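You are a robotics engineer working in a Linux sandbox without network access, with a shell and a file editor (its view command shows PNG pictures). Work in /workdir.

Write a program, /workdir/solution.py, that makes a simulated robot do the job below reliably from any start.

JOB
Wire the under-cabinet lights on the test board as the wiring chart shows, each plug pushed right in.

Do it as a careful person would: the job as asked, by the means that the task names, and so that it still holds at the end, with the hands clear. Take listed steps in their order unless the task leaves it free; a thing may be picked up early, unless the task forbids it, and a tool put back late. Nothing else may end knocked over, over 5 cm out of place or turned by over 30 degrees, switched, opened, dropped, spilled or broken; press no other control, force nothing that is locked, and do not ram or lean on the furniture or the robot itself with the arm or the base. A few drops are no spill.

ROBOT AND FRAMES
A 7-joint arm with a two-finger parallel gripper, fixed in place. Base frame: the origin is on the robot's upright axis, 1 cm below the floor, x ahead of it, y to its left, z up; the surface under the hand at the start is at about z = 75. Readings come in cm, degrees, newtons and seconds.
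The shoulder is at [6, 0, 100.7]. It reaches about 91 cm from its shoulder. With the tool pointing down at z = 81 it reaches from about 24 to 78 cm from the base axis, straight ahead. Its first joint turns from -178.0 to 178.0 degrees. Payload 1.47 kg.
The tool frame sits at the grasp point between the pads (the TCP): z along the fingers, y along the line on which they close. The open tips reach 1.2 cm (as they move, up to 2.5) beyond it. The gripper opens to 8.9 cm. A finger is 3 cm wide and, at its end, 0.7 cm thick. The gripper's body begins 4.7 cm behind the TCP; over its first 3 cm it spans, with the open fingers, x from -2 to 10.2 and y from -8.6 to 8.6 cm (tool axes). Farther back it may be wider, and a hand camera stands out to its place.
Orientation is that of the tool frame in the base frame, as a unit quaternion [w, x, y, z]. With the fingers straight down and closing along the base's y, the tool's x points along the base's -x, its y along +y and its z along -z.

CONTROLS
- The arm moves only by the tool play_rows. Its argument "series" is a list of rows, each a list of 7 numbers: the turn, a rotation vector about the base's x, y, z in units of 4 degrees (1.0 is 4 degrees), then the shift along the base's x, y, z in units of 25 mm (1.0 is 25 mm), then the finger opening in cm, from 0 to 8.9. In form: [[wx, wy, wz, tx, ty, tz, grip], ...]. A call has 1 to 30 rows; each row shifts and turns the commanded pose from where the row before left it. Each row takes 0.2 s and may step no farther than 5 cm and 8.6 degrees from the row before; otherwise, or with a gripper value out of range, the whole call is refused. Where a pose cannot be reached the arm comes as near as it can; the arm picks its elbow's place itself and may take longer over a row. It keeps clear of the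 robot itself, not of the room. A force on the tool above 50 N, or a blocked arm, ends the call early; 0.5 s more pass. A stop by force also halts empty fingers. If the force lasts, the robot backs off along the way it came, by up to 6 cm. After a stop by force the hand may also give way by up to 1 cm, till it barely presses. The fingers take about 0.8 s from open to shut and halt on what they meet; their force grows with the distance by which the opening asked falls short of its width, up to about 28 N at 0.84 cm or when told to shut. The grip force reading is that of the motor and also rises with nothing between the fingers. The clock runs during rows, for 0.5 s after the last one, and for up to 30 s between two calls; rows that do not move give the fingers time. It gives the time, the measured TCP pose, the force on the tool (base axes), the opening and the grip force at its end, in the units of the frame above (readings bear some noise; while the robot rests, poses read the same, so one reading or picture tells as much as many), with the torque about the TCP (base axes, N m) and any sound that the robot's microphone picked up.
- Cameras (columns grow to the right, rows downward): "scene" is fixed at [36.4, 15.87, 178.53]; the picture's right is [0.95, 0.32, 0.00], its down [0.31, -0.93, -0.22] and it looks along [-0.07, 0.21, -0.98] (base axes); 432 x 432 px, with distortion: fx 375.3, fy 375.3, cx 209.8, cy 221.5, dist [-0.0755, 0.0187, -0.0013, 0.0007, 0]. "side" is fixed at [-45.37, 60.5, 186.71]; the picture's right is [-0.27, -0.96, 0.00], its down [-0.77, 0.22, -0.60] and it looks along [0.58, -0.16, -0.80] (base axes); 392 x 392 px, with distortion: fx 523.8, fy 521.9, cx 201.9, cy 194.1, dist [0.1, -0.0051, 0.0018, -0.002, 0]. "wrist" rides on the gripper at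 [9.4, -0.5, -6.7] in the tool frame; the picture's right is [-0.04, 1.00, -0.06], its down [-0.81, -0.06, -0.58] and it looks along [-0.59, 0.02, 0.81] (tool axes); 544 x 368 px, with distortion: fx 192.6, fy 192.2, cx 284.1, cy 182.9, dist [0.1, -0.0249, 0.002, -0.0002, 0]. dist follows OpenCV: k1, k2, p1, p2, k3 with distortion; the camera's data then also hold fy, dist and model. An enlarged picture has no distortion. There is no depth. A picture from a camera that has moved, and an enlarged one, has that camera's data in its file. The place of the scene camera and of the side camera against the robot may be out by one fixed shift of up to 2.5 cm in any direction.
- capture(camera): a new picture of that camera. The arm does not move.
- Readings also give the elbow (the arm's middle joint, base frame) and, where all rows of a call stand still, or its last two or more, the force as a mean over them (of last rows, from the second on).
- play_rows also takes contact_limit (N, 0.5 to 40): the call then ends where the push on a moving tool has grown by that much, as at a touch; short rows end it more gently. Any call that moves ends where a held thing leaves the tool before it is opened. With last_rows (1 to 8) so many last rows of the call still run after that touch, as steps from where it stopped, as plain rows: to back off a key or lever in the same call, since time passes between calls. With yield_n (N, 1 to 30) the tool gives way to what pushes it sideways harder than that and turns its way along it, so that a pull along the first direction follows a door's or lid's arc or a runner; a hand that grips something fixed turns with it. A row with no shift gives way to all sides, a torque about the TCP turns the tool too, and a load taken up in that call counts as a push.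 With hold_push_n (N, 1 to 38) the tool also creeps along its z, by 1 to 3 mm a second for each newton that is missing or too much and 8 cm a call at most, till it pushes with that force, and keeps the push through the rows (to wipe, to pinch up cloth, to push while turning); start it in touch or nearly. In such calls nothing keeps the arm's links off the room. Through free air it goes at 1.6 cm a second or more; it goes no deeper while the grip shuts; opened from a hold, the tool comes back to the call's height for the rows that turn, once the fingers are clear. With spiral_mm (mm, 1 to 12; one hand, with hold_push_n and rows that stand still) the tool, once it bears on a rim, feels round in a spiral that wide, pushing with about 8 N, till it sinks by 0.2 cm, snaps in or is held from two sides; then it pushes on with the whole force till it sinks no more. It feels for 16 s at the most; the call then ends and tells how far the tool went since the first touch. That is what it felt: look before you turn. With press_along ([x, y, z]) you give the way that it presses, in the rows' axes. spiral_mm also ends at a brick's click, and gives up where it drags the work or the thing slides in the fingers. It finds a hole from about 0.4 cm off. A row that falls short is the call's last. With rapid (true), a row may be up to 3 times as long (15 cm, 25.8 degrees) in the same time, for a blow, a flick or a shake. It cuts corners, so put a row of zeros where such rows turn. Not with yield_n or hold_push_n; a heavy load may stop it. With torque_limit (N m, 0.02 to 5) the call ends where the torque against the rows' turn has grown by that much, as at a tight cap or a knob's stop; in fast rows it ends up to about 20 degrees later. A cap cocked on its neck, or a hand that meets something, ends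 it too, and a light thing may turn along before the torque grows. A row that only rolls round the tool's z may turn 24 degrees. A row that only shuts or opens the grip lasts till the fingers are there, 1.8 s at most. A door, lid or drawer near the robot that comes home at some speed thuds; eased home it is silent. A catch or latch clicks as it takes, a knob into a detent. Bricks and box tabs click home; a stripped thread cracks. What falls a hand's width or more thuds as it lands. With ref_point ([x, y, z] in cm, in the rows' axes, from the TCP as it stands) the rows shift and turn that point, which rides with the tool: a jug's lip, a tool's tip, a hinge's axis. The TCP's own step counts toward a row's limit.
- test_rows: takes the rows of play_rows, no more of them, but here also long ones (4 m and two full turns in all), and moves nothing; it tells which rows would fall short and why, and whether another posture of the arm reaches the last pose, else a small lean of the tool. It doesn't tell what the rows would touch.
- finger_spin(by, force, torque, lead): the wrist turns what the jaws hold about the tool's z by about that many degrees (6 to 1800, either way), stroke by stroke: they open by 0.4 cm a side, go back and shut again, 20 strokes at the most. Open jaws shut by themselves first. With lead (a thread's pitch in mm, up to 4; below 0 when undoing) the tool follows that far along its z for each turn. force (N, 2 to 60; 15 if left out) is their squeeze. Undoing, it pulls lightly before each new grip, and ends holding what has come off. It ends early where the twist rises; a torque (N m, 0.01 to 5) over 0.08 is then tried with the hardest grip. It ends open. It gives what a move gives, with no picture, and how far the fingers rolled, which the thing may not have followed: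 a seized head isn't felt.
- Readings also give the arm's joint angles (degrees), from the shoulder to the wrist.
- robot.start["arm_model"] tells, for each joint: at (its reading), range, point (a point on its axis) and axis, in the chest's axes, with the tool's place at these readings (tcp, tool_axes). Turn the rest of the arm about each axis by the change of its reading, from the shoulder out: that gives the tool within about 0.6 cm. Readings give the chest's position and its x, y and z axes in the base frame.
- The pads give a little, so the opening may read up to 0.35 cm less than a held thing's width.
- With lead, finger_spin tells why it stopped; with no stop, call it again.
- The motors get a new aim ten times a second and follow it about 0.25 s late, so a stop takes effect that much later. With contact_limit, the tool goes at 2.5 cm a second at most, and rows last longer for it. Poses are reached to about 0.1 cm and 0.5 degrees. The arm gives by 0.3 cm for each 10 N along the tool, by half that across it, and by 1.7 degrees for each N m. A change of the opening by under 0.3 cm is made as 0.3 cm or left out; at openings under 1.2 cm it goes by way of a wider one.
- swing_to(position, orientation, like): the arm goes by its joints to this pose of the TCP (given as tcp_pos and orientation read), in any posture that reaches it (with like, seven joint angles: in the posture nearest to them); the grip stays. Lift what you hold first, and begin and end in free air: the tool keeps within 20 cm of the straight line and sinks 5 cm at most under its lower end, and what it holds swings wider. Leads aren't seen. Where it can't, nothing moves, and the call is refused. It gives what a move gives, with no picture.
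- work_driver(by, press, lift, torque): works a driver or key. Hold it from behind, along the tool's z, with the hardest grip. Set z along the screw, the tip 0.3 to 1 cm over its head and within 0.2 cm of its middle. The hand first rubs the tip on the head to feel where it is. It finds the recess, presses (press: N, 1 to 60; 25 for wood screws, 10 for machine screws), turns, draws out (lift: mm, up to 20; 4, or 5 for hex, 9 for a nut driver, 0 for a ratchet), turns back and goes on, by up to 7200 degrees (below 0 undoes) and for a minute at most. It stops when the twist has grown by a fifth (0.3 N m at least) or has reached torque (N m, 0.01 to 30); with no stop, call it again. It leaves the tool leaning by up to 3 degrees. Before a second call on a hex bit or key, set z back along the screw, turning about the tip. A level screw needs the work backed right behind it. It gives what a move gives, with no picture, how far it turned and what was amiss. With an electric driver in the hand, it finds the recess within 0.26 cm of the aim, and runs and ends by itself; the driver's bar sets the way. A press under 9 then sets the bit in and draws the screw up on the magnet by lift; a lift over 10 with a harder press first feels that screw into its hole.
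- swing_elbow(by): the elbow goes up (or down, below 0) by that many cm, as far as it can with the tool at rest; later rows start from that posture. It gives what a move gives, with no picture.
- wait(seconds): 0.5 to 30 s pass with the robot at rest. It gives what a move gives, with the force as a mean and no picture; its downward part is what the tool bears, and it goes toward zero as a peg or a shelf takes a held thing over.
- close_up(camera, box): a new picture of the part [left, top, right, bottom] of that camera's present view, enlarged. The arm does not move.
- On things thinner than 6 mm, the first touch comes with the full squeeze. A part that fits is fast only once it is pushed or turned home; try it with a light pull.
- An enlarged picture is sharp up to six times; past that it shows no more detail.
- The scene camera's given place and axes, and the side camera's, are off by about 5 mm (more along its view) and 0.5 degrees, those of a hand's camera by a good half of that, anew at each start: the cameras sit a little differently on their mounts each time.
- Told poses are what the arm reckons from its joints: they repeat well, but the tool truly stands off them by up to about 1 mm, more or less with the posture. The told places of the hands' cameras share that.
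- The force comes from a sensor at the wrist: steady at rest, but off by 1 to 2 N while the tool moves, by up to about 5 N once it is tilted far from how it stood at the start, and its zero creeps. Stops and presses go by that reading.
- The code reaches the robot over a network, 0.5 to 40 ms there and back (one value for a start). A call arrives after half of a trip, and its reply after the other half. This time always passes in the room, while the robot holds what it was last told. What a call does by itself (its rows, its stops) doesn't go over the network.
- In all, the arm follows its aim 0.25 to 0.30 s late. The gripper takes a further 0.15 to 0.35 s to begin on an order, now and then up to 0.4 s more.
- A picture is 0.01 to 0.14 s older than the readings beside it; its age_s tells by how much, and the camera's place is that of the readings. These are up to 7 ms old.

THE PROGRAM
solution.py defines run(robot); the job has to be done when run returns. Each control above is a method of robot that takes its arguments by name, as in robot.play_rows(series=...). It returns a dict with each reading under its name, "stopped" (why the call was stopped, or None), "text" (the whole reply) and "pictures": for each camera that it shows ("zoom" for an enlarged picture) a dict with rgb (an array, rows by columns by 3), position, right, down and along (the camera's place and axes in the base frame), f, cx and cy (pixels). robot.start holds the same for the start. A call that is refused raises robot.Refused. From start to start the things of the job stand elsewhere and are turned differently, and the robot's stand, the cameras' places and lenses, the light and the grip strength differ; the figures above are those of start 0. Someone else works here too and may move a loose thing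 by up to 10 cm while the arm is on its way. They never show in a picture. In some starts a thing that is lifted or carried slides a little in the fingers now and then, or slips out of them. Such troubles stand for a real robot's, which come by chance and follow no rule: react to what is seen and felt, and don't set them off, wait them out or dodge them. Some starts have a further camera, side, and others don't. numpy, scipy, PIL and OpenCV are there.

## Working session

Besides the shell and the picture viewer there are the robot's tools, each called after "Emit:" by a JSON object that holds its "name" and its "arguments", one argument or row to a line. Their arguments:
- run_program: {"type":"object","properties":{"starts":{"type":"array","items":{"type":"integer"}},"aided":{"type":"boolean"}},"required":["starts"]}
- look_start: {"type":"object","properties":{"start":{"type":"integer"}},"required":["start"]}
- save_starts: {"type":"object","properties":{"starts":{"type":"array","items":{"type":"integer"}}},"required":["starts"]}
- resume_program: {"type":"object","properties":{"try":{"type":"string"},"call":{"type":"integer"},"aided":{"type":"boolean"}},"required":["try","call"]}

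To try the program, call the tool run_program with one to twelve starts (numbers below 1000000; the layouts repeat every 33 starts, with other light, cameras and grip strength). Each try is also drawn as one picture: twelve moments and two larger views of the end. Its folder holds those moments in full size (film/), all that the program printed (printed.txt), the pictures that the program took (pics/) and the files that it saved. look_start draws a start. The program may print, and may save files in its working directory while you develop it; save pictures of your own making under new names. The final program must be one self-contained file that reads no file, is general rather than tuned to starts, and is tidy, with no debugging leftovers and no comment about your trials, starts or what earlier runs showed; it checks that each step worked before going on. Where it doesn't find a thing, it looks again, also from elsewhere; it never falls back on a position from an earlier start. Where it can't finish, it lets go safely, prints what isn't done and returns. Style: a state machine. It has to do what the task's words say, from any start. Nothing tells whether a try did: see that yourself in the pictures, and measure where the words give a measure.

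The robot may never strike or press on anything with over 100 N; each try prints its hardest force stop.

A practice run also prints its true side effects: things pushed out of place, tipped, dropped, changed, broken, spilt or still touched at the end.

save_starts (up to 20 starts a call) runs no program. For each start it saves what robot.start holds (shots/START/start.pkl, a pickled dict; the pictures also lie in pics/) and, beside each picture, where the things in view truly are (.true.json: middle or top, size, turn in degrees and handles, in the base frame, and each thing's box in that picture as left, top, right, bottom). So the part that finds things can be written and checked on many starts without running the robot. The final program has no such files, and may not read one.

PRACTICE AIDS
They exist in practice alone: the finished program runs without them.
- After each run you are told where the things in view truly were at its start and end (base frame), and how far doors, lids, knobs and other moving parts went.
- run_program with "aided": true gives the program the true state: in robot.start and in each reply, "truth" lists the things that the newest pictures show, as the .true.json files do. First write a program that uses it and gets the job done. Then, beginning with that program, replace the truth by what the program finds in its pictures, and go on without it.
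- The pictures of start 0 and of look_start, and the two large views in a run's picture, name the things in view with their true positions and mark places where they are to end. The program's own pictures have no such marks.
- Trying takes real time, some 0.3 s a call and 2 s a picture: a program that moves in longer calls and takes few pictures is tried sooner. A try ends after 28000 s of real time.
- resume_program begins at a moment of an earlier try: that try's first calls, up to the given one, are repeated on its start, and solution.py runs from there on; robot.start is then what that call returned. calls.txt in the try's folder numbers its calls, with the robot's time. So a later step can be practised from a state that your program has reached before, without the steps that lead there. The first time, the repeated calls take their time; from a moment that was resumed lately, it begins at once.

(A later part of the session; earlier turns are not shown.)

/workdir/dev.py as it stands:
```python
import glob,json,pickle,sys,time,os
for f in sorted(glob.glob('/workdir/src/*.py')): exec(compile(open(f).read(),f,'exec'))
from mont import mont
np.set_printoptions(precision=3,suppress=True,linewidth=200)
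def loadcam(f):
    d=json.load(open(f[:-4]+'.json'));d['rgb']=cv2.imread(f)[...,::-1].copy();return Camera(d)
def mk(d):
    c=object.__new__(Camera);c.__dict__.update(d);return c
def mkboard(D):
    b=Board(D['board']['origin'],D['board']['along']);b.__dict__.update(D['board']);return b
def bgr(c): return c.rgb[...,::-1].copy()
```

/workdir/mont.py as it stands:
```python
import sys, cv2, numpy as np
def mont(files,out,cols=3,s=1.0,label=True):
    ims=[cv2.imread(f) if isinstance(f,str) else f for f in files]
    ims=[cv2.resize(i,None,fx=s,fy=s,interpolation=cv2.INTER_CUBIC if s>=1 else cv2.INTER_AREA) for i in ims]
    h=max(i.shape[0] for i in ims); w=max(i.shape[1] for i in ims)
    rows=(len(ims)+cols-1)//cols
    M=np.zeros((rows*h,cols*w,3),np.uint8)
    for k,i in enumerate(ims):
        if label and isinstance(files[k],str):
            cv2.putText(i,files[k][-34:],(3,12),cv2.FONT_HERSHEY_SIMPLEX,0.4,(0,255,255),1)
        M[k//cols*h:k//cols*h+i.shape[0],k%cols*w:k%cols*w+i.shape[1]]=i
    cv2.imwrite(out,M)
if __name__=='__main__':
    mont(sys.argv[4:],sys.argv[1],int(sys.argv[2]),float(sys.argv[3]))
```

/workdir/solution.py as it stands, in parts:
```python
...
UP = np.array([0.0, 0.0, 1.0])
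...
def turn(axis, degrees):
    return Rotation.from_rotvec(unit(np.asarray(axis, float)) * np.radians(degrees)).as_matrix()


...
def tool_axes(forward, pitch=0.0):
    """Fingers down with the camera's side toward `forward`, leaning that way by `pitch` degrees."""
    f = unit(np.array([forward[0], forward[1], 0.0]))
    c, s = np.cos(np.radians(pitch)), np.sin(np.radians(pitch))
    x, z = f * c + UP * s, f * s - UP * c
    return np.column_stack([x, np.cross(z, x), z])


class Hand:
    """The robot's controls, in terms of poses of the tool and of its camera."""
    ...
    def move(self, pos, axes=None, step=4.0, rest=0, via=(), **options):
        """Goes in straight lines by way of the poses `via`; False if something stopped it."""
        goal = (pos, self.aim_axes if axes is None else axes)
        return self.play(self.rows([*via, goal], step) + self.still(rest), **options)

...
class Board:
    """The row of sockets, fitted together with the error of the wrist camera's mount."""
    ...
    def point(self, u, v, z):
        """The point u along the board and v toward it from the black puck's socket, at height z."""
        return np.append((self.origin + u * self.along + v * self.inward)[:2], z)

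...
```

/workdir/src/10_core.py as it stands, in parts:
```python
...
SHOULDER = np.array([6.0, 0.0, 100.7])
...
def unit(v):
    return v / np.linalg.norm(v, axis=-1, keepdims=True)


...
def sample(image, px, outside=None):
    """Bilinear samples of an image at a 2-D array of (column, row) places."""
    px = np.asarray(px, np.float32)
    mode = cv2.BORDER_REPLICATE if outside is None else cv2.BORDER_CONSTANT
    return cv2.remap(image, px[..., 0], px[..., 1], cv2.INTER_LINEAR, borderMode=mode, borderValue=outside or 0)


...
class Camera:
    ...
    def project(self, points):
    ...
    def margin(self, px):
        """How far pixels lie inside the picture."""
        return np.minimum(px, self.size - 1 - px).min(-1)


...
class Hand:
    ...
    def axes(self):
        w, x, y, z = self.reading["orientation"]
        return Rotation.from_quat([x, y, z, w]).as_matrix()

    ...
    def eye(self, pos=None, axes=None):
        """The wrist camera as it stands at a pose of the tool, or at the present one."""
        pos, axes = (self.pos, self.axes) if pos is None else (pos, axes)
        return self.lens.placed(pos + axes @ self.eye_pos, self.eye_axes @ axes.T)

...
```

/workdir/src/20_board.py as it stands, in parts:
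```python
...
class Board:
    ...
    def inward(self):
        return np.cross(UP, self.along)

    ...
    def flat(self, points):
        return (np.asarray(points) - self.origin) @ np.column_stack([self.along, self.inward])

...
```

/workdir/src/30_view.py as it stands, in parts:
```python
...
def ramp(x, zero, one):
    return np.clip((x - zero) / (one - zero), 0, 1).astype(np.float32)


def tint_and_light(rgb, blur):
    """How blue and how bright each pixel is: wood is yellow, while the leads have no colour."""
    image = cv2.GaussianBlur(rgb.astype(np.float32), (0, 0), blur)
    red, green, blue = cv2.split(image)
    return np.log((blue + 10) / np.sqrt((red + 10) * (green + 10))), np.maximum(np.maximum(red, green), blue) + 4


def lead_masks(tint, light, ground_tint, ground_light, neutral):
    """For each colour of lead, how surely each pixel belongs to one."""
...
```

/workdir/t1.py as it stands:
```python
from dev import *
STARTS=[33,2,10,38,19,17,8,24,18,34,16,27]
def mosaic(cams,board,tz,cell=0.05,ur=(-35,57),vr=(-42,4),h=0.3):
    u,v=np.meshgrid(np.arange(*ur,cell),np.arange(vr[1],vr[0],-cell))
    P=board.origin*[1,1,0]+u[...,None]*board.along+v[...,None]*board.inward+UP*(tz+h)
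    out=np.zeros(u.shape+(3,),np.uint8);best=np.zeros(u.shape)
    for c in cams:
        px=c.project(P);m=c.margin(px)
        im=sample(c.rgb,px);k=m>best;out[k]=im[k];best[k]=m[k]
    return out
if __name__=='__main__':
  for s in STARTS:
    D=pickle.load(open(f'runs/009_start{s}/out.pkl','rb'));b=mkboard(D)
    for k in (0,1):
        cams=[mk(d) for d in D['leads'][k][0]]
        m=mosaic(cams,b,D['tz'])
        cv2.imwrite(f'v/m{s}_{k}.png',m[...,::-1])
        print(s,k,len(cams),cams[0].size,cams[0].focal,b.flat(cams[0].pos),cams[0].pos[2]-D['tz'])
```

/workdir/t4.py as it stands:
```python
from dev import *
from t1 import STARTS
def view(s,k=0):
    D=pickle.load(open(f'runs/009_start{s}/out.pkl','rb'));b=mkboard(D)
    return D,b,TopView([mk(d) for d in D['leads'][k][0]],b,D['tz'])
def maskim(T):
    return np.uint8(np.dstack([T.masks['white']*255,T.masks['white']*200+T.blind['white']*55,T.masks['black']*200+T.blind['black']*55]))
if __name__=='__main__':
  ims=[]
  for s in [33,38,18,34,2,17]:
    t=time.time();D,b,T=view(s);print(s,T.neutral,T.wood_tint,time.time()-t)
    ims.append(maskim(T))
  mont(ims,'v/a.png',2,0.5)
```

View /workdir/v/a.png

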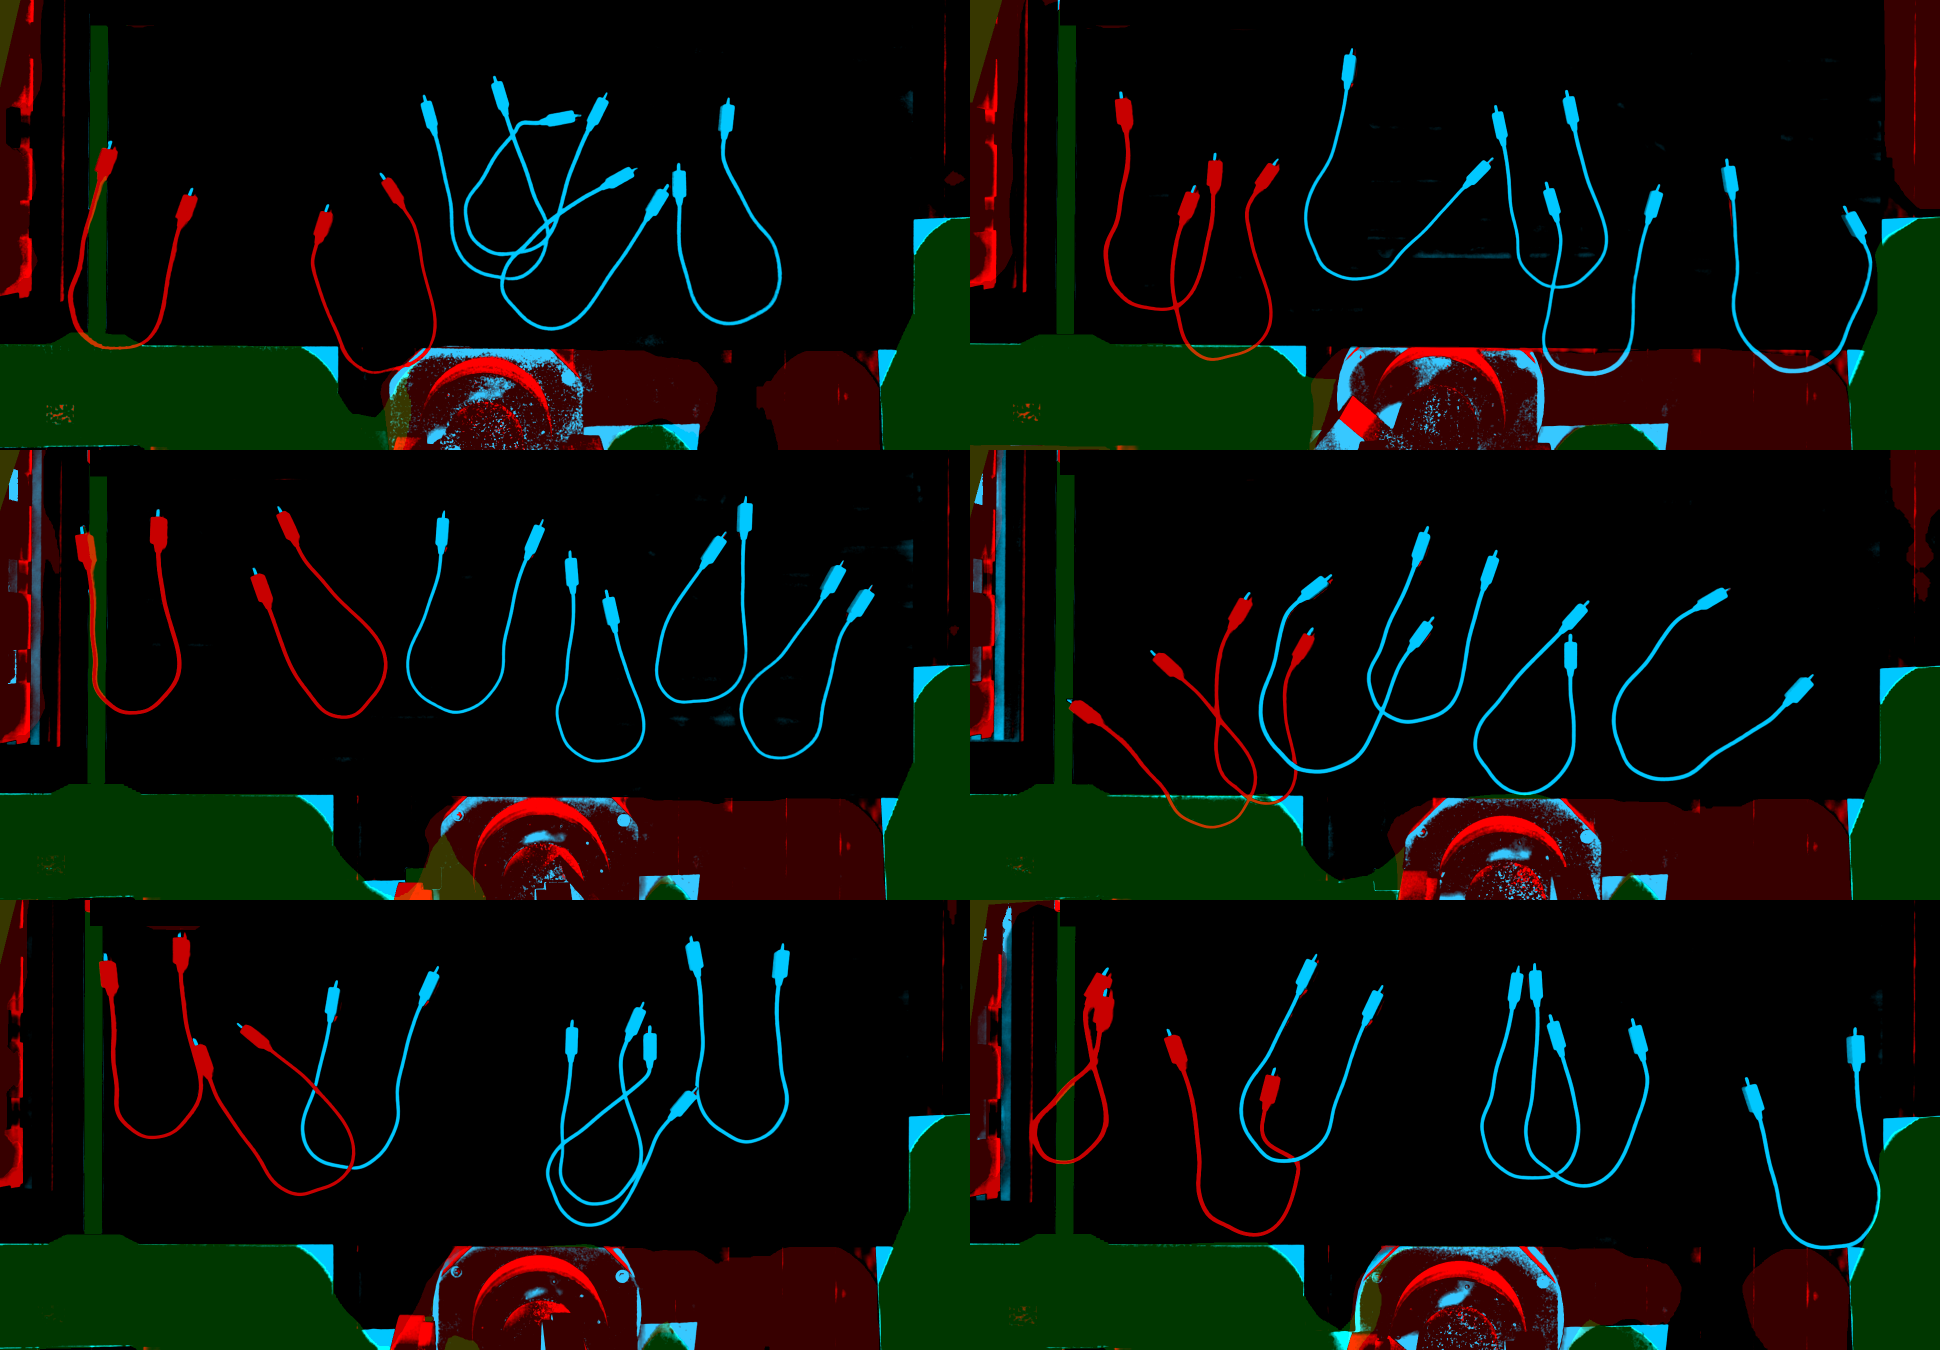

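```bash
cd /workdir && cat > src/40_plug.py <<'E'
# ---------------------------------------------------------------------------------------------- plugs

BARREL, BARREL_RADIUS = 0.97, 0.275
BODY, BODY_HALF = 2.4, 0.56
SLEEVE = 0.8
CABLE_RADIUS = 0.18


def plug_parts():
    """Corner points of a plug's body, sleeve and barrel; x runs forward from the body's front."""
    def rings(*cuts):
        return np.array([[x, r * np.cos(a), r * np.sin(a)] for x, r in cuts for a in np.arange(20) * np.pi / 10])

    rounding = 0.12
    ball = unit(np.array([d for d in itertools.product((-1, 0, 1), repeat=3) if any(d)], float)) * rounding
    inner = BODY_HALF - rounding
    corners = np.array(list(itertools.product((-rounding, rounding - BODY), (-inner, inner), (-inner, inner))))
    nose = [(BARREL - BARREL_RADIUS * (1 - np.sin(a)), BARREL_RADIUS * np.cos(a)) for a in np.linspace(0, 1.4, 5)]
    return [(corners[:, None] + ball).reshape(-1, 3), rings((-BODY, 0.39), (-BODY - SLEEVE, 0.25)),
            rings((0, BARREL_RADIUS), *nose)]


PLUG_PARTS = plug_parts()


class Plug:
    """A plug's pose: the middle of its body's front, and its heading, upward tilt and roll in radians."""

    def __init__(self, colour, pos, yaw, tilt=0.0, roll=0.0, scale=1.0):
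        self.colour, self.pos, self.scale = colour, np.asarray(pos, float), scale
        self.yaw, self.tilt, self.roll = yaw, tilt, (roll + np.pi / 4) % (np.pi / 2) - np.pi / 4
        self.axes = Rotation.from_euler("ZYX", [yaw, -tilt, roll]).as_matrix()
        self.heading = np.array([np.cos(yaw), np.sin(yaw), 0.0])
        self.numbers = np.array([*self.pos, yaw, tilt, roll, scale])

    def with_numbers(self, numbers):
        return Plug(self.colour, numbers[:3], *numbers[3:])

    def place(self, points):
        return self.pos + np.asarray(points) @ self.axes.T * self.scale

    def at(self, x):
        return self.place([x, 0, 0])

    @property
    def middle(self):
        return self.at(-BODY / 2)

    def cover(self, camera):
        """The pixels of a picture that the plug takes up."""
        image = np.zeros(camera.size[::-1], np.uint8)
        for part in PLUG_PARTS:
            cv2.fillConvexPoly(image, cv2.convexHull(np.round(camera.project(self.place(part))).astype(np.int32)), 1)
        return image

    def outline(self, camera):
        """Points of the plug that make its outline in a picture, the outward way there, and their part."""
        pieces, hulls = [], []
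        for number, part in enumerate(PLUG_PARTS):
            px = camera.project(self.place(part))
            order = cv2.convexHull(np.float32(px), returnPoints=False)[:, 0]
            hulls.append(np.float32(px[order]))
            order = np.append(order, order[0])
            sides = np.diff(px[order], axis=0)
            run = np.append(0, np.cumsum(np.linalg.norm(sides, axis=1)))
            stops = np.linspace(0, run[-1], 60 if number == 0 else 24, endpoint=False)
            points = np.column_stack([np.interp(stops, run, c) for c in part[order].T])
            outward = unit(sides[np.searchsorted(run, stops, "right") - 1] @ [[0, -1], [1, 0]])
            pieces.append((points, outward, np.full(len(stops), number)))
        points, outward, parts = map(np.concatenate, zip(*pieces))
        px = camera.project(self.place(points))
        shown = [all(cv2.pointPolygonTest(hull, tuple(p + 3 * n), False) < 0 for hull in hulls) for p, n in zip(px, outward)]
        shown &= camera.margin(px) > 3
        return points[shown], outward[shown], parts[shown]


def fit_plug(guess, spread, views, reaches, start=None):
    """Fits the plug's outline to edges in (camera, one mask for each part) views; gives the share that was met, too."""
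    plug, share = start or guess, 0.0
    for reach in reaches:
        edges = []
        for camera, masks in views:
            density = camera.focal[0] / ((plug.middle - camera.pos) @ camera.axes[2])
            points, outward, parts = plug.outline(camera)
            points, outward, parts = (x[parts < len(masks)] for x in (points, outward, parts))
            if len(points) < 10:
                return plug, 0.0
            px, offsets = camera.project(plug.place(points)), np.arange(-0.6, 0.6, 0.01)
            line = px[:, None] + outward[:, None] * offsets[:, None] * density
            profiles = np.choose(parts[:, None], [sample(mask, line) for mask in masks])
            fall = -ndi.gaussian_filter1d(profiles, 3, axis=1, order=1) * 7.5
            best = (fall * np.exp(-0.5 * (offsets / reach) ** 2)).argmax(1)
            strength = ramp(fall[np.arange(len(best)), best], 0.1, 0.5)
            edges.append((camera, points, outward / density, line[np.arange(len(best)), best], strength))

        def misses(numbers):
            moved = plug.with_numbers(numbers)
            return np.concatenate([((c.project(moved.place(p)) - found) * n).sum(1) for c, p, n, found, _ in edges])

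        weights, tolerance = np.concatenate([e[4] for e in edges]), max(reach / 4, 0.02)
        for _ in range(2):
            miss = misses(plug.numbers)
            slopes = np.column_stack([(misses(plug.numbers + d) - miss) / 1e-4 for d in np.eye(7) * 1e-4])
            trust = weights / (1 + (miss / tolerance) ** 2) / (3 * tolerance) ** 2
            stiffness = slopes.T * trust @ slopes + np.diag(1 / np.square(spread))
            pull = slopes.T @ (trust * miss) + (plug.numbers - guess.numbers) / np.square(spread)
            plug = plug.with_numbers(plug.numbers - np.linalg.solve(stiffness, pull))
        share = float(np.mean(weights * np.exp(-0.5 * (misses(plug.numbers) / (2 * tolerance)) ** 2)))
    return plug, share


def close_masks(camera, neutral):
    """The leads' masks in a picture that shows little else than leads on wood."""
    tint, light = tint_and_light(camera.rgb, 1.0)
    wood = (tint < neutral - 0.1) & (light > 40) | (tint < np.percentile(tint, 10))
    return lead_masks(tint, light, np.percentile(tint[wood], 70), np.median(light[wood]), neutral)


E
cat > t5.py <<'E'
from dev import *
from t4 import *
def draw(c,p,im=None,col=(0,255,0)):
    im=bgr(c) if im is None else im
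    pts,n,_=p.outline(c)
    for q in c.project(p.place(pts)): cv2.circle(im,tuple(np.int32(np.round(q*16))),14,col,-1,cv2.LINE_AA,4)
    return im
def tplug(t):
    a=np.radians(t['yaw']+90);f=np.array([np.cos(a),np.sin(a),0]);s=t['size'][2]/4.2
    return Plug(t['name'].split()[0],np.array(t['centre'])+f*1.13*s,a,scale=s)
if __name__=='__main__':
  ims=[];rng=np.random.default_rng(0);ALL=[]
  for s in STARTS:
    D,b,T=view(s)
    for t,cs in D['plugs']:
        p0=tplug(t);g=p0.with_numbers(p0.numbers+rng.normal(0,1,7)*[.15,.15,.15,.07,0,0,0.02])
        views=[(mk(c[0]),[close_masks(mk(c[0]),T.neutral)[p0.colour]]*2) for c in cs]
        t0=time.time()
        sp=[1,1,1,.5,.3,1,.05]
        r=[fit_plug(g.with_numbers(g.numbers+[0,0,0,0,0,a,0]),sp,views,[.4,.3,.2,.12,.08,.08]) for a in (-.5,0,.5)]
        p,sh=max(r,key=lambda x:x[1])
        print(s,p.colour,np.round([x[1] for x in r],2),p0.axes.T@(p.at(-1.13)-t['centre']),np.degrees([p.yaw-p0.yaw,p.tilt,p.roll]).round(1),t['tilt'],round(p.scale,3),t['size'][2],round(time.time()-t0,2))
        ALL.append((p,views))
        if p.colour=='black' and len(ims)<12 and s in (33,2,34): ims+=[draw(v[0],p)[:,100:-100] for v in views]+[draw(views[1][0],p,np.uint8(np.dstack([views[1][1][0]*200]*3)))[:,100:-100]]
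  mont(ims,'v/a.png',4,1);pickle.dump([(p.colour,p.numbers,[(c.__dict__,m) for c,m in v]) for p,v in ALL],open('fits.pkl','wb'))
E
python3 t5.py
```

```text
33 white [0.75 0.75 0.72] [-0.137 -0.029 -0.085] [-0.3 -7.  -1.9] 84 0.992 4.2 0.13
33 white [0.63 0.68 0.68] [-0.135  0.058 -0.005] [-0.1 -3.6  1.9] 87 0.991 4.2 0.12
33 black [0.66 0.66 0.66] [-0.204  0.008 -0.25 ] [-0.3  0.7  0. ] 90 1.042 4.2 0.12
2 white [0.51 0.67 0.62] [ 0.031  0.021 -0.051] [-0.  -1.7 -1.6] 90 1.015 4.3 0.12
2 white [0.48 0.49 0.45] [-0.038  0.073 -0.08 ] [ -1.7   1.2 -31. ] 90 1.036 4.3 0.12
2 black [0.72 0.75 0.75] [-0.006  0.089 -0.148] [-1.4 -0.9 -0.1] 89 1.049 4.3 0.12
10 white [0.54 0.7  0.71] [-0.005 -0.03  -0.012] [ -0.5 -11.2  -1.4] 81 1.066 4.5 0.2
10 white [0.72 0.72 0.58] [-0.087 -0.048 -0.024] [-0.5 -4.2 -2.7] 88 1.062 4.5 0.2
10 black [0.7  0.71 0.58] [-0.079 -0.038 -0.012] [-0.  -0.2 -2.6] 90 1.082 4.5 0.2
38 white [0.5  0.66 0.64] [ 0.019  0.024 -0.052] [ 0.  -3.5 -1. ] 88 0.987 4.2 0.2
38 white [0.58 0.7  0.67] [-0.112 -0.02  -0.039] [-0.3 -0.2  6.8] 90 0.946 4.2 0.2
38 black [0.53 0.53 0.42] [ 0.044 -0.07  -0.125] [-1. -0. -1.] 89 1.036 4.2 0.17
19 white [0.56 0.65 0.66] [-0.083 -0.054 -0.091] [-0.5  0.7 -1.7] 92 1.072 4.5 0.2
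19 white [0.62 0.66 0.66] [-0.127 -0.015 -0.049] [-0.  -2.   2.8] 88 1.06 4.5 0.21
19 black [0.58 0.71 0.71] [-0.072 -0.089 -0.025] [-0.8 -0.5 -2.6] 90 1.088 4.5 0.17
17 white [0.5  0.67 0.54] [-0.147  0.088  0.013] [-0.3 -1.2 -0.5] 90 1.038 4.4 0.21
17 white [0.5  0.66 0.68] [-0.16   0.078 -0.015] [ 0.2 -1.1  0.2] 90 1.034 4.4 0.2
17 black [0.6  0.73 0.48] [-0.072  0.013 -0.055] [  0.2  -2.  -12.8] 90 1.067 4.4 0.2
8 white [0.54 0.75 0.75] [-0.047 -0.018  0.028] [-0.5 -3.2 -0.3] 88 1.041 4.4 0.2
8 white [0.53 0.69 0.7 ] [-0.003  0.026 -0.004] [-0.2 -2.3 -2.5] 90 1.052 4.4 0.24
8 black [0.75 0.75 0.75] [-0.035 -0.028 -0.086] [-0.3 -3.5 -2.7] 88 1.062 4.4 0.21
24 white [0.8  0.81 0.77] [-0.012  0.012  0.003] [-0.4 -1.3 -2.1] 89 1.027 4.4 0.21
24 white [0.74 0.74 0.75] [-0.062  0.049  0.049] [-0.6 -1.1 -1.7] 90 1.033 4.4 0.2
24 black [0.71 0.71 0.6 ] [ 0.046 -0.041 -0.072] [-0.7 -3.3 -5.1] 88 1.045 4.4 0.21
18 white [0.51 0.66 0.67] [0.023 0.028 0.064] [-0.7 -1.7 -2.8] 90 1.042 4.4 0.12
18 white [0.52 0.7  0.73] [-0.167 -0.015  0.077] [ 0.2 -0.   6.2] 90 0.981 4.4 0.13
18 black [0.79 0.78 0.7 ] [-0.048 -0.063 -0.047] [-0.4 -0.4  0.6] 90 1.073 4.4 0.15
34 white [0.69 0.7  0.55] [-0.029 -0.015  0.017] [-0.2 -2.5 -4.3] 90 1.022 4.3 0.13
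34 white [0.73 0.72 0.59] [-0.068 -0.01   0.018] [-0.6 -1.   0.5] 90 1.013 4.3 0.14
34 black [0.69 0.69 0.61] [-0.092 -0.027 -0.049] [-0.6 -2.1 -2.2] 88 1.035 4.3 0.15
16 white [0.62 0.78 0.62] [0.077 0.025 0.133] [-0.1 -3.5  0.7] 88 1.041 4.4 0.13
16 white [0.72 0.72 0.72] [0.047 0.103 0.071] [-0.8 -2.7 -2.5] 88 1.058 4.4 0.13
16 black [0. 0. 0.] [0.182 0.153 0.15 ] [ -0.6   0.  -28.6] 89 1.034 4.4 0.0
27 white [0.55 0.65 0.6 ] [-0.109  0.085  0.04 ] [ 0.2 -1.3  1.1] 90 0.962 4.2 0.14
27 white [0.74 0.73 0.73] [-0.162  0.091 -0.121] [ 1.  -1.7  2.7] 90 0.989 4.2 0.21
27 black [0.72 0.77 0.71] [-0.396 -0.317  0.165] [ 4.2 -3.1 -3.7] 90 1.014 4.2 0.19
```

View /workdir/v/a.png

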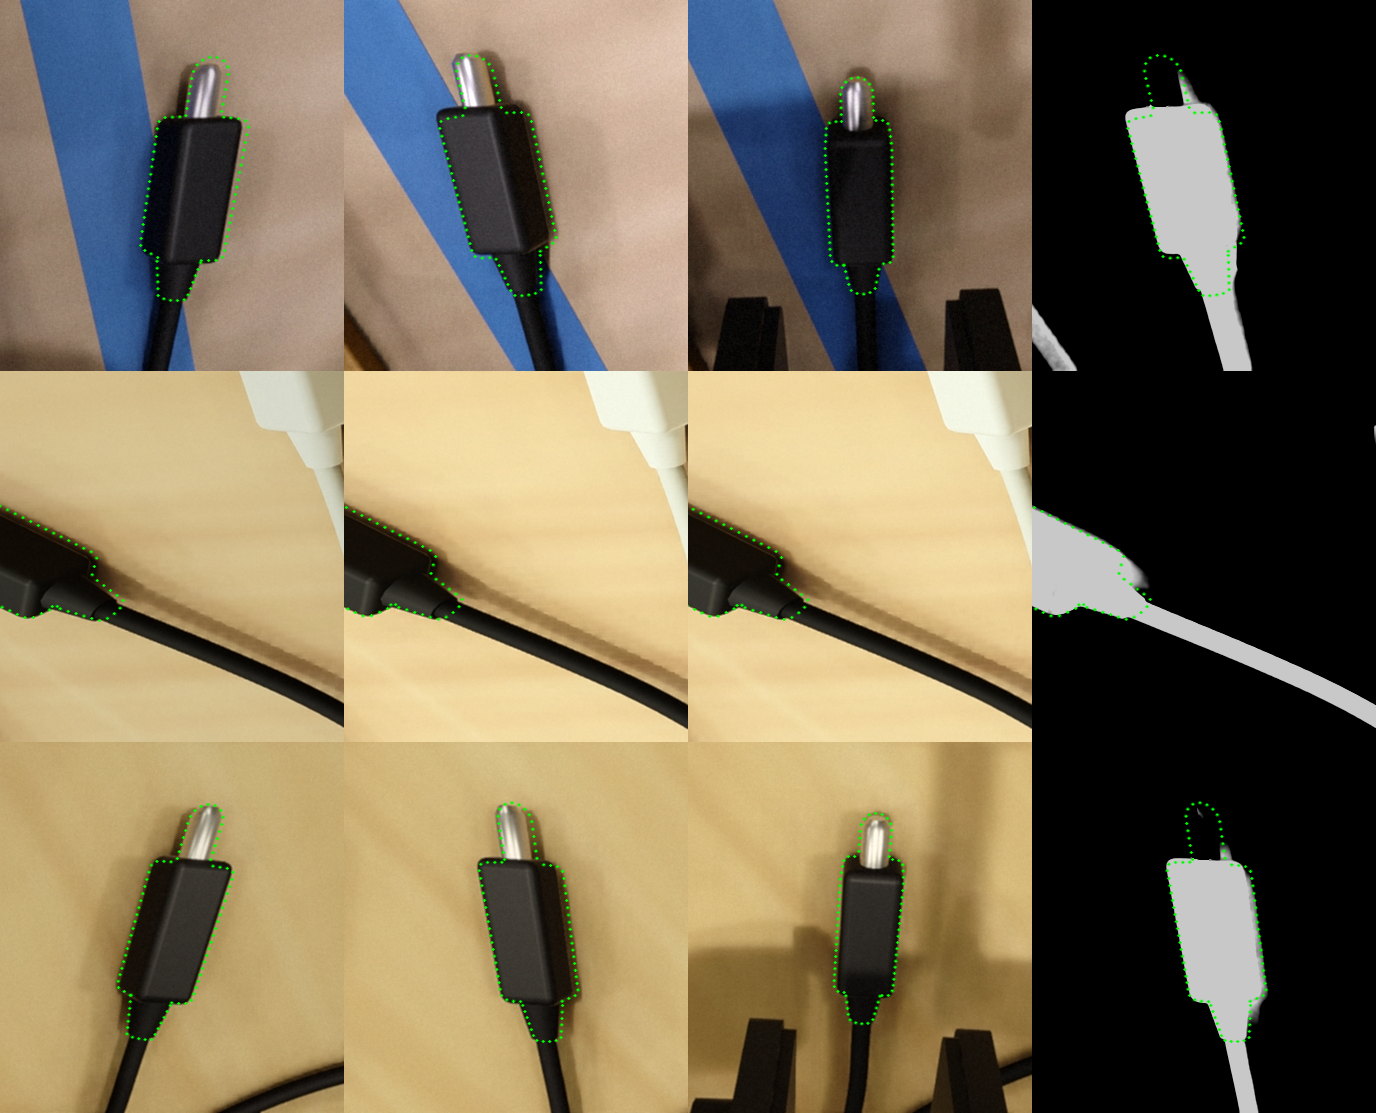

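```bash
cd /workdir && tail -9 runs/009_start2/calls.txt | cut -c1-420; echo; tail -7 runs/009_start16/calls.txt | cut -c1-420; tail -7 runs/009_start27/calls.txt | cut -c1-300; cat > t6.py <<'E'
from dev import *
for s in (2,16,27):
    D=pickle.load(open(f'runs/009_start{s}/out.pkl','rb'));b=mkboard(D)
    print(s,b.flat(SHOULDER),np.degrees(np.arctan2(*b.inward[1::-1])))
    for t,cs in D['plugs'][1:]:
        print(t['centre'],t['yaw']+90,[ (c[1].round(1),np.degrees(np.arctan2(c[2][1,0],c[2][0,0])).round()) for c in cs])
S=pickle.load(open('shots/0/start.pkl','rb'));print(S['arm_model']);print(S['text'][-600:]);print(S.keys())
E
python3 t6.py
```

```text
87 58.0 s close_up
88 58.8 s play_rows
89 58.8 s close_up
90 59.6 s play_rows
91 59.6 s close_up
92 60.4 s play_rows
93 60.4 s close_up
94 61.2 s play_rows
95 61.2 s close_up

98 60.0 s close_up
99 61.2 s play_rows
100 61.2 s close_up
101 61.9 s play_rows
102 62.0 s close_up
103 62.7 s play_rows
104 62.7 s close_up
89 62.1 s close_up
90 62.9 s play_rows
91 62.9 s close_up
92 63.7 s play_rows
93 63.7 s close_up
94 64.5 s play_rows
95 64.6 s close_up
2 [ 22.866 -63.861] 42.346104515521816
[28.1, 59.8, 73.7] 33.0 [(array([32.8, 46.5, 80.2]), np.float64(38.0)), (array([32.8, 46.6, 80.2]), np.float64(38.0)), (array([32.8, 46.6, 80.2]), np.float64(38.0))]
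[20.2, 63.3, 73.7] 93.0 [(array([32.6, 46.6, 80.2]), np.float64(38.0)), (array([32.7, 46.6, 80.2]), np.float64(38.0)), (array([32.7, 46.6, 80.2]), np.float64(38.0))]
16 [ 14.108 -63.063] 51.871310296244665
[41.7, 44.5, 74.5] 52.0 [(array([32.5, 44.1, 81.5]), np.float64(52.0)), (array([43.5, 35.4, 81.4]), np.float64(52.0)), (array([40.8, 43.3, 80.5]), np.float64(52.0))]
[21.0, 61.4, 74.5] 70.0 [(array([33.5, 47.1, 80.8]), np.float64(57.0)), (array([33.5, 47.1, 80.7]), np.float64(57.0)), (array([33.5, 47.1, 80.7]), np.float64(57.0))]
27 [ 12.261 -65.71 ] 46.499139275890414
[34.2, 48.4, 74.8] 29.0 [(array([32.9, 46.3, 81.6]), np.float64(30.0)), (array([32.4, 39.4, 81.8]), np.float64(29.0)), (array([32.8, 46.3, 81. ]), np.float64(29.0))]
[19.2, 70.0, 74.8] 71.0 [(array([32.9, 46.2, 81. ]), np.float64(29.0)), (array([32.9, 46.3, 80.9]), np.float64(29.0)), (array([32.9, 46.3, 80.9]), np.float64(29.0))]
{'at': [47.38, -29.8, 0.77, 134.11, 0.38, 75.78, -132.07], 'range': [[-175.0, 175.0], [-116.0, 118.0], [-175.0, 175.0], [-3.0, 181.0], [-175.0, 175.0], [-95.0, 178.0], [-175.0, 175.0]], 'point': [[6.0, 0.0, 0.0], [6.0, 0.0, 0.0], [-3.86, -10.71, 25.43], [-0.83, -7.31, 28.03], [22.65, 18.79, 27.08], [22.65, 18.79, 27.08], [27.73, 24.41, 17.36]], 'axis': [[0.0, 0.0, 1.0], [-0.7358, 0.6772, 0.0], [-0.3365, -0.3657, 0.8678], [-0.7436, 0.6686, -0.0067], [0.649, 0.7194, -0.2473], [-0.7425, 0.6698, -0.0002], [-0.0011, -0.0014, -1.0]], 'slides': [False, False, False, False, False, False, False], 'tcp': [27.71, 24.39, 2.38], 'tool_axes': [[-1.0, -0.0003, 0.0011], [-0.0003, 1.0, -0.0014], [-0.0011, -0.0014, -1.0]]}
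time: 0.0
tcp_pos: [27.73, 24.37, 103.07]
orientation: [-0.001, 0.0, 1.0, -0.001]
wrist_force: [0.0, 0.0, 0.0]
wrist_torque: [0.0, 0.0, 0.0]
finger_gap: 8.87
finger_force: 0.0
joint angles: [47.4, -29.8, 0.8, 134.1, 0.4, 75.8, -132.1]
elbow: [-0.79, -7.29, 128.7]
chest position: [-0.01, -0.0, 100.71]
chest axes: [[1.0, -0.0004, 0.0], [0.0004, 1.0, 0.0], [0.0, 0.0, 1.0]]
dict_keys(['stopped', 'text', 'time', 'tcp_pos', 'orientation', 'wrist_force', 'wrist_torque', 'finger_gap', 'finger_force', 'joint angles', 'elbow', 'chest position', 'chest axes', 'pictures', 'arm_model'])
```

```bash
cd /workdir && cat > e5.py <<'E'
def run(robot):
    r=robot.play_rows(series=[[0,0,0,-1,1,0,2.2]]*3)
    print(r['text'],r['stopped'],r.keys())
    r=robot.test_rows(series=[[0,0,0,-4,4,0,2.2]])
    print(r)
E
cp e5.py solution.py; cat runs/009_start2/log.txt | cut -c1-110
```

```text
1 14.0 7 [-0.   0.   0.1] [ 65.  15. -15. 131.  -2.   6. -84.] [37.587 59.873 76.069] [ 0.016  0.017 -0.023]
1 14.0 6 [-0.   0.1  0. ] [ 58.  22. -10. 113.   5.  46. -91.] [37.516 59.813 76.16 ] [-0.015  0.036 -0.059]
1 -13.0 3 [-0.   0.   0.1] [ 87.  33. -12. 101. -10.  31. -52.] [37.692 59.842 76.044] [ 0.008  0.033 -0.051]
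1 4.0 3 [ 0.  -0.1  0. ] [ 70.  21. -10. 119.  -2.  26. -74.] [37.767 59.879 75.984] [ 0.029  0.033 -0.049]
1 32.5 2 [0. 0. 0.] [  35.   19.   -5.  124.   17.   18. -121.] [37.763 59.881 75.99 ] [ 0.024  0.028 -0.05 ]
1 44.0 1 [-0.1  0.  -0. ] [  20.   24.   -1.  115.   22.   24. -138.] [37.753 59.875 75.99 ] [ 0.017  0.026 -0
-1 40.5 2 [0.  0.  0.1] [ 57.  24. -31. 119.  40.  26.  48.] [37.806 59.919 76.039] [ 0.054  0.052 -0.063]
-1 24.0 3 [ 0.  0. -0.] [ 80.  22. -36. 123.  26.  26.  78.] [37.804 59.907 76.048] [ 0.029  0.074 -0.05 ]
-1 14.0 5 [-0. -0.  0.] [ 87.  29. -36. 109.  22.  49.  92.] [37.799 59.908 76.05 ] [ 0.038  0.057 -0.062]
-1 14.0 5 [ 0.1  0.  -0. ] [ 90.  23. -33. 127.  27.   7.  88.] [37.795 59.923 76.062] [ 0.078  0.081 -0.085]
-1 -4.0 2 [-0. -0.  0.] [106.  37. -38. 103.  24.  36. 111.] [37.795 59.919 76.066] [ 0.077  0.084 -0.084]
-1 -15.5 2 [-0.   0.  -0.1] [110.  48. -38.  86.  21.  39. 124.] [37.796 59.917 76.065] [ 0.073  0.083 -0.083]
[3, 9] [2 2 2 2 5 5 5 6 6 2 2 2] 0.011664482588381375 0.02629504496956768 [ 0.039  0.114 -0.014]
[[ 0.27  -0.107  0.021 -0.052 -0.115 -0.088 -0.049 -0.016  0.024 -0.049 -0.064 -0.033]
 [ 0.084  0.106  0.06   0.062 -0.084 -0.097 -0.121 -0.109 -0.124 -0.079  0.074  0.262]] [76.07  76.05  76.072 
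height 2.964548590786663
```

Emit:
{"name": "resume_program", "arguments": {
  "try": "009_start2",
  "call": 88
}}

```text
start 2: the program ran to its end; ended at 60 s after 2 calls; force stops 0; side effects: none; picture: runs/010_start2/film.png
truly, at the start (base frame, cm): black lead middle [11.2, 68.5, 73.3]; black lead plug middle [15.0, 78.1, 73.7], turned -42.0 degrees; black lead plug middle [21.6, 74.4, 73.7], turned -48.0 degrees; black lead middle [15.6, 54.2, 73.5]; black lead plug middle [15.1, 65.6, 73.7], turned -28.0 degrees; black lead plug middle [20.2, 63.3, 73.7], turned 3.0 degrees; white lead middle [22.5, 51.5, 73.3]; white lead plug middle [28.1, 59.8, 73.7], turned -57.0 degrees; white lead plug middle [35.7, 53.8, 73.7], turned -72.0 degrees; white lead middle [36.2, 31.3, 73.3]; white lead plug middle [41.1, 39.7, 73.7], turned -49.0 degrees; white lead plug middle [46.9, 36.3, 73.7], turned -70.0 degrees; white lead middle [34.8, 29.3, 73.5]; white lead plug middle [46.0, 33.5, 73.7], turned -48.0 degrees; white lead plug middle [44.0, 27.3, 73.7], turned -88.0 degrees; white lead middle [50.5, 25.3, 73.3]
truly, at the end (base frame, cm): black lead middle [11.2, 68.5, 73.3]; black lead plug middle [15.0, 78.1, 73.7], turned -42.0 degrees; black lead plug middle [21.6, 74.4, 73.7], turned -48.0 degrees; black lead middle [15.6, 54.2, 73.5]; black lead plug middle [15.1, 65.6, 73.7], turned -28.0 degrees; black lead plug middle [20.2, 63.3, 73.7], turned 3.0 degrees; white lead middle [22.5, 51.5, 73.3]; white lead plug middle [28.1, 59.8, 73.7], turned -57.0 degrees; white lead plug middle [35.7, 53.8, 73.7], turned -72.0 degrees; white lead middle [36.2, 31.3, 73.3]; white lead plug middle [41.1, 39.7, 73.7], turned -49.0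 degrees; white lead plug middle [46.9, 36.3, 73.7], turned -70.0 degrees; white lead middle [34.8, 29.3, 73.5]; white lead plug middle [46.0, 33.5, 73.7], turned -48.0 degrees; white lead plug middle [44.0, 27.3, 73.7], turned -88.0 degrees; white lead middle [50.5, 25.3, 73.3]
time: 59.6
tcp_pos: [32.79, 46.56, 80.2]
orientation: [-0.015, 0.945, 0.325, 0.041]
wrist_force: [0.0, 0.1, 0.2]
wrist_torque: [-0.02, 0.0, 0.0]
finger_gap: 2.16
finger_force: 0.0
joint angles: [175.3, -80.8, -90.1, 110.8, -86.0, 84.7, 68.3]
elbow: [35.3, 2.89, 105.4]
out of reach, approached as far as the arm can: row 1 (row 1: joint 1 at its end (1 is at the shoulder); short by 3.5 cm and 0.0 degrees)
joints allow a turn about the tool's z of: [100.0, -240.0]
chest position: [0.0, 0.0, 100.69]
chest axes: [[1.0, 0.0, 0.0], [0.0, 1.0, 0.0], [0.0, 0.0, 1.0]] None dict_keys(['stopped', 'text', 'time', 'tcp_pos', 'orientation', 'wrist_force', 'wrist_torque', 'finger_gap', 'finger_force', 'joint angles', 'elbow', 'out of reach, approached as far as the arm can', "joints allow a turn about the tool's z of", 'chest position', 'chest axes', 'pictures'])
{'stopped': None, 'text': 'would fall short: row 1 (row 1: joint 1 at its end (1 is at the shoulder); short by 14.1 cm and 0.0 degrees; another posture of the arm reaches the last pose)', 'would fall short': 'row 1 (row 1: joint 1 at its end (1 is at the shoulder); short by 14.1 cm and 0.0 degrees; another posture of the arm reaches the last pose)', 'pictures': {}}
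```

```bash
cd /workdir && cat > e5.py <<'E'
def run(robot):
    hand=Hand(robot);hand.grip=2.2
    def st(tag):
        r=hand.reading;print(tag,r['time'],np.round(r['joint angles']),np.round(r['elbow']),np.round(hand.pos,1),[k for k in r if 'reach' in k or 'elbow' in k][1:])
    hand.reading=robot.swing_elbow(by=30);st('elbow')
    board=Board(np.array([37.8,59.9,76.07]),np.array([0.674,-0.739,0]))
    for k,u in enumerate((-20,44,0,30,-20,14)):
        R=tool_axes(board.inward,16);p=board.point(10,-16,73.1+55)-R@hand.eye_pos
        hand.move(p,R);st('up')
        if k>=3:
            q=Rotation.from_matrix(R).as_quat();j=hand.reading['joint angles']
            hand.reading=robot.swing_to(position=list(map(float,p)),orientation=list(map(float,np.roll(q,1))),like=[float(np.degrees(np.arctan2(p[1],p[0]-6))),-20,0,j[3],0,j[5],j[6]]);st('swing')
        else:
            hand.reading=robot.swing_elbow(by=30);st('elbow')
        hand.aim_pos,hand.aim_axes=hand.pos,hand.axes
        hand.move(board.point(u,-18,85),tool_axes(turn(UP,50*(-1)**k)@board.inward));st('down')
        hand.move(board.point(u,-5,85),tool_axes(board.inward,20));st('sock')
E
cat src/10* src/20* e5.py > solution.py
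```

```text
(no output)
```

Emit:
{"name": "resume_program", "arguments": {
  "try": "009_start2",
  "call": 88
}}

```text
start 2: the program crashed; ended at 59 s after 0 calls; force stops 0; side effects: none; picture: runs/011_start2/film.png
truly, at the start (base frame, cm): black lead middle [11.2, 68.5, 73.3]; black lead plug middle [15.0, 78.1, 73.7], turned -42.0 degrees; black lead plug middle [21.6, 74.4, 73.7], turned -48.0 degrees; black lead middle [15.6, 54.2, 73.5]; black lead plug middle [15.1, 65.6, 73.7], turned -28.0 degrees; black lead plug middle [20.2, 63.3, 73.7], turned 3.0 degrees; white lead middle [22.5, 51.5, 73.3]; white lead plug middle [28.1, 59.8, 73.7], turned -57.0 degrees; white lead plug middle [35.7, 53.8, 73.7], turned -72.0 degrees; white lead middle [36.2, 31.3, 73.3]; white lead plug middle [41.1, 39.7, 73.7], turned -49.0 degrees; white lead plug middle [46.9, 36.3, 73.7], turned -70.0 degrees; white lead middle [34.8, 29.3, 73.5]; white lead plug middle [46.0, 33.5, 73.7], turned -48.0 degrees; white lead plug middle [44.0, 27.3, 73.7], turned -88.0 degrees; white lead middle [50.5, 25.3, 73.3]
truly, at the end (base frame, cm): black lead middle [11.2, 68.5, 73.3]; black lead plug middle [15.0, 78.1, 73.7], turned -42.0 degrees; black lead plug middle [21.6, 74.4, 73.7], turned -48.0 degrees; black lead middle [15.6, 54.2, 73.5]; black lead plug middle [15.1, 65.6, 73.7], turned -28.0 degrees; black lead plug middle [20.2, 63.3, 73.7], turned 3.0 degrees; white lead middle [22.5, 51.5, 73.3]; white lead plug middle [28.1, 59.8, 73.7], turned -57.0 degrees; white lead plug middle [35.7, 53.8, 73.7], turned -72.0 degrees; white lead middle [36.2, 31.3, 73.3]; white lead plug middle [41.1, 39.7, 73.7], turned -49.0 degrees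; white lead plug middle [46.9, 36.3, 73.7], turned -70.0 degrees; white lead middle [34.8, 29.3, 73.5]; white lead plug middle [46.0, 33.5, 73.7], turned -48.0 degrees; white lead plug middle [44.0, 27.3, 73.7], turned -88.0 degrees; white lead middle [50.5, 25.3, 73.3]
Traceback (most recent call last):
  File "solution.py", line 392, in run
    hand=Hand(robot);hand.grip=2.2
  File "solution.py", line 103, in __init__
    self.lens = Camera(robot.start["pictures"]["wrist"])
                       ~~~~~~~~~~~~~~~~~~~~~~~^^^^^^^^^
KeyError: 'wrist'
```

```bash
cd /workdir && sed -i 's|    hand=Hand(robot);hand.grip=2.2|    import pickle;now=robot.start;robot.start=pickle.load(open("/workdir/shots/2/start.pkl","rb"));hand=Hand(robot);hand.grip=2.2;hand.reading=now;hand.aim_pos,hand.aim_axes=hand.pos,hand.axes|' e5.py && cat src/10* src/20* e5.py > solution.py
```

```text
(no output)
```

Emit:
{"name": "resume_program", "arguments": {
  "try": "009_start2",
  "call": 88
}}

```text
start 2: the program ran to its end; ended at 122 s after 25 calls; force stops 0; side effects: none; picture: runs/012_start2/film.png
truly, at the start (base frame, cm): black lead middle [11.2, 68.5, 73.3]; black lead plug middle [15.0, 78.1, 73.7], turned -42.0 degrees; black lead plug middle [21.6, 74.4, 73.7], turned -48.0 degrees; black lead middle [15.6, 54.2, 73.5]; black lead plug middle [15.1, 65.6, 73.7], turned -28.0 degrees; black lead plug middle [20.2, 63.3, 73.7], turned 3.0 degrees; white lead middle [22.5, 51.5, 73.3]; white lead plug middle [28.1, 59.8, 73.7], turned -57.0 degrees; white lead plug middle [35.7, 53.8, 73.7], turned -72.0 degrees; white lead middle [36.2, 31.3, 73.3]; white lead plug middle [41.1, 39.7, 73.7], turned -49.0 degrees; white lead plug middle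 [46.9, 36.3, 73.7], turned -70.0 degrees; white lead middle [34.8, 29.3, 73.5]; white lead plug middle [46.0, 33.5, 73.7], turned -48.0 degrees; white lead plug middle [44.0, 27.3, 73.7], turned -88.0 degrees; white lead middle [50.5, 25.3, 73.3]
truly, at the end (base frame, cm): black lead middle [11.2, 68.5, 73.3]; black lead plug middle [15.0, 78.1, 73.7], turned -42.0 degrees; black lead plug middle [21.6, 74.4, 73.7], turned -48.0 degrees; black lead middle [15.6, 54.2, 73.5]; black lead plug middle [15.1, 65.6, 73.7], turned -28.0 degrees; black lead plug middle [20.2, 63.3, 73.7], turned 3.0 degrees; white lead middle [22.5, 51.5, 73.3]; white lead plug middle [28.1, 59.8, 73.7], turned -57.0 degrees; white lead plug middle [35.7, 53.8, 73.7], turned -72.0 degrees; white lead middle [36.2, 31.3, 73.3]; white lead plug middle [41.1, 39.7, 73.7], turned -49.0 degrees; white lead plug middle [46.9, 36.3, 73.7], turned -70.0 degrees; white lead middle [34.8, 29.3, 73.5]; white lead plug middle [46.0, 33.5, 73.7], turned -48.0 degrees; white lead plug middle [44.0, 27.3, 73.7], turned -88.0 degrees; white lead middle [50.5, 25.3, 73.3]
elbow 59.7 [175. -79. -91. 111. -85.  83.  68.] [ 35.   3. 106.] [32.8 46.6 80.2] ['out of reach, approached as far as the arm can']
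up 62.6 [156. -48. -49.  99. -51. 103.  56.] [ 25.  -4. 123.] [ 27.6  37.4 119. ] []
elbow 64.2 [105. -22. -31. 102. -19.  83.  32.] [ 10.  -6. 130.] [ 27.5  37.5 119. ] ['out of reach, approached as far as the arm can']
down 68.0 [102.  39. -22.  84.  16.  60. -16.] [  3.  22. 120.] [11.  62.6 85.2] []
sock 70.1 [105.  54. -37.  71.  21.  47.  30.] [  2.  26. 115.] [20.6 71.3 85.1] []
up 73.3 [124. -28. -42. 102. -29.  87.  39.] [ 15.  -7. 128.] [ 27.6  37.4 119. ] []
elbow 74.6 [ 95. -20. -24. 103. -16.  82.  29.] [  9.  -5. 130.] [ 27.7  37.4 119.1] ['out of reach, approached as far as the arm can']
down 78.5 [ 65.  24. -51. 117.  24.  50.   8.] [ 16.  12. 126.] [54.2 15.3 84.9] []
sock 80.5 [ 47.  30. -28. 106.  39.  32. -49.] [ 21.  12. 124.] [63.8 24.  84.9] []
up 84.5 [ 76. -18. -10. 103. -10.  80.  24.] [  6.  -4. 130.] [ 27.7  37.4 118.9] []
elbow 85.4 [ 76. -18. -10. 103. -10.  80.  24.] [  6.  -4. 130.] [ 27.7  37.4 118.9] ['out of reach, approached as far as the arm can']
down 88.5 [ 82.  17. -14. 116.   5.  48. -27.] [  9.  13. 127.] [24.4 47.8 85.1] []
sock 90.8 [ 88.  30. -24. 107.   7.  27.  20.] [  9.  19. 124.] [34.1 56.5 85. ] []
up 93.3 [ 96. -21. -25. 103. -16.  82.  30.] [  9.  -6. 130.] [ 27.6  37.4 119. ] []
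swing 94.9 [ 59. -18.   3. 103.  -4.  80.  20.] [  4.  -3. 130.] [ 27.7  37.4 119.1] []
down 98.2 [ 41.   9.  -8. 127.   2.  44.  40.] [ 14.   6. 129.] [44.7 25.7 85. ] []
sock 100.2 [ 34.  21.   1. 118.   5.  22. -12.] [ 19.   9. 126.] [54.3 34.5 85.1] []
up 103.8 [ 45. -19.  13. 104.   0.  79.  16.] [  2.  -2. 130.] [ 27.8  37.4 119. ] []
swing 105.6 [ 55. -18.   6. 103.  -4.  80.  19.] [  3.  -3. 130.] [ 27.7  37.4 119. ] []
down 109.3 [ 73.  38.  16.  84. -12.  60.  -0.] [ 11.  22. 121.] [11.  62.5 85. ] []
sock 112.1 [ 82.  48.  -2.  72. -16.  45.  49.] [ 10.  25. 117.] [20.6 71.3 84.9] []
up 116.1 [ 72. -18.  -7. 103.  -8.  80.  23.] [  5.  -4. 130.] [ 27.7  37.4 119. ] []
swing 117.3 [ 58. -18.   4. 103.  -4.  80.  20.] [  4.  -3. 130.] [ 27.7  37.5 119. ] []
down 120.5 [ 48.   9.   5. 127.  -1.  44.  62.] [ 12.   7. 129.] [33.9 37.4 85.1] []
sock 122.5 [ 45.  21.   6. 117. -14.  22.  20.] [ 16.  11. 126.] [43.5 46.2 85. ] []
```

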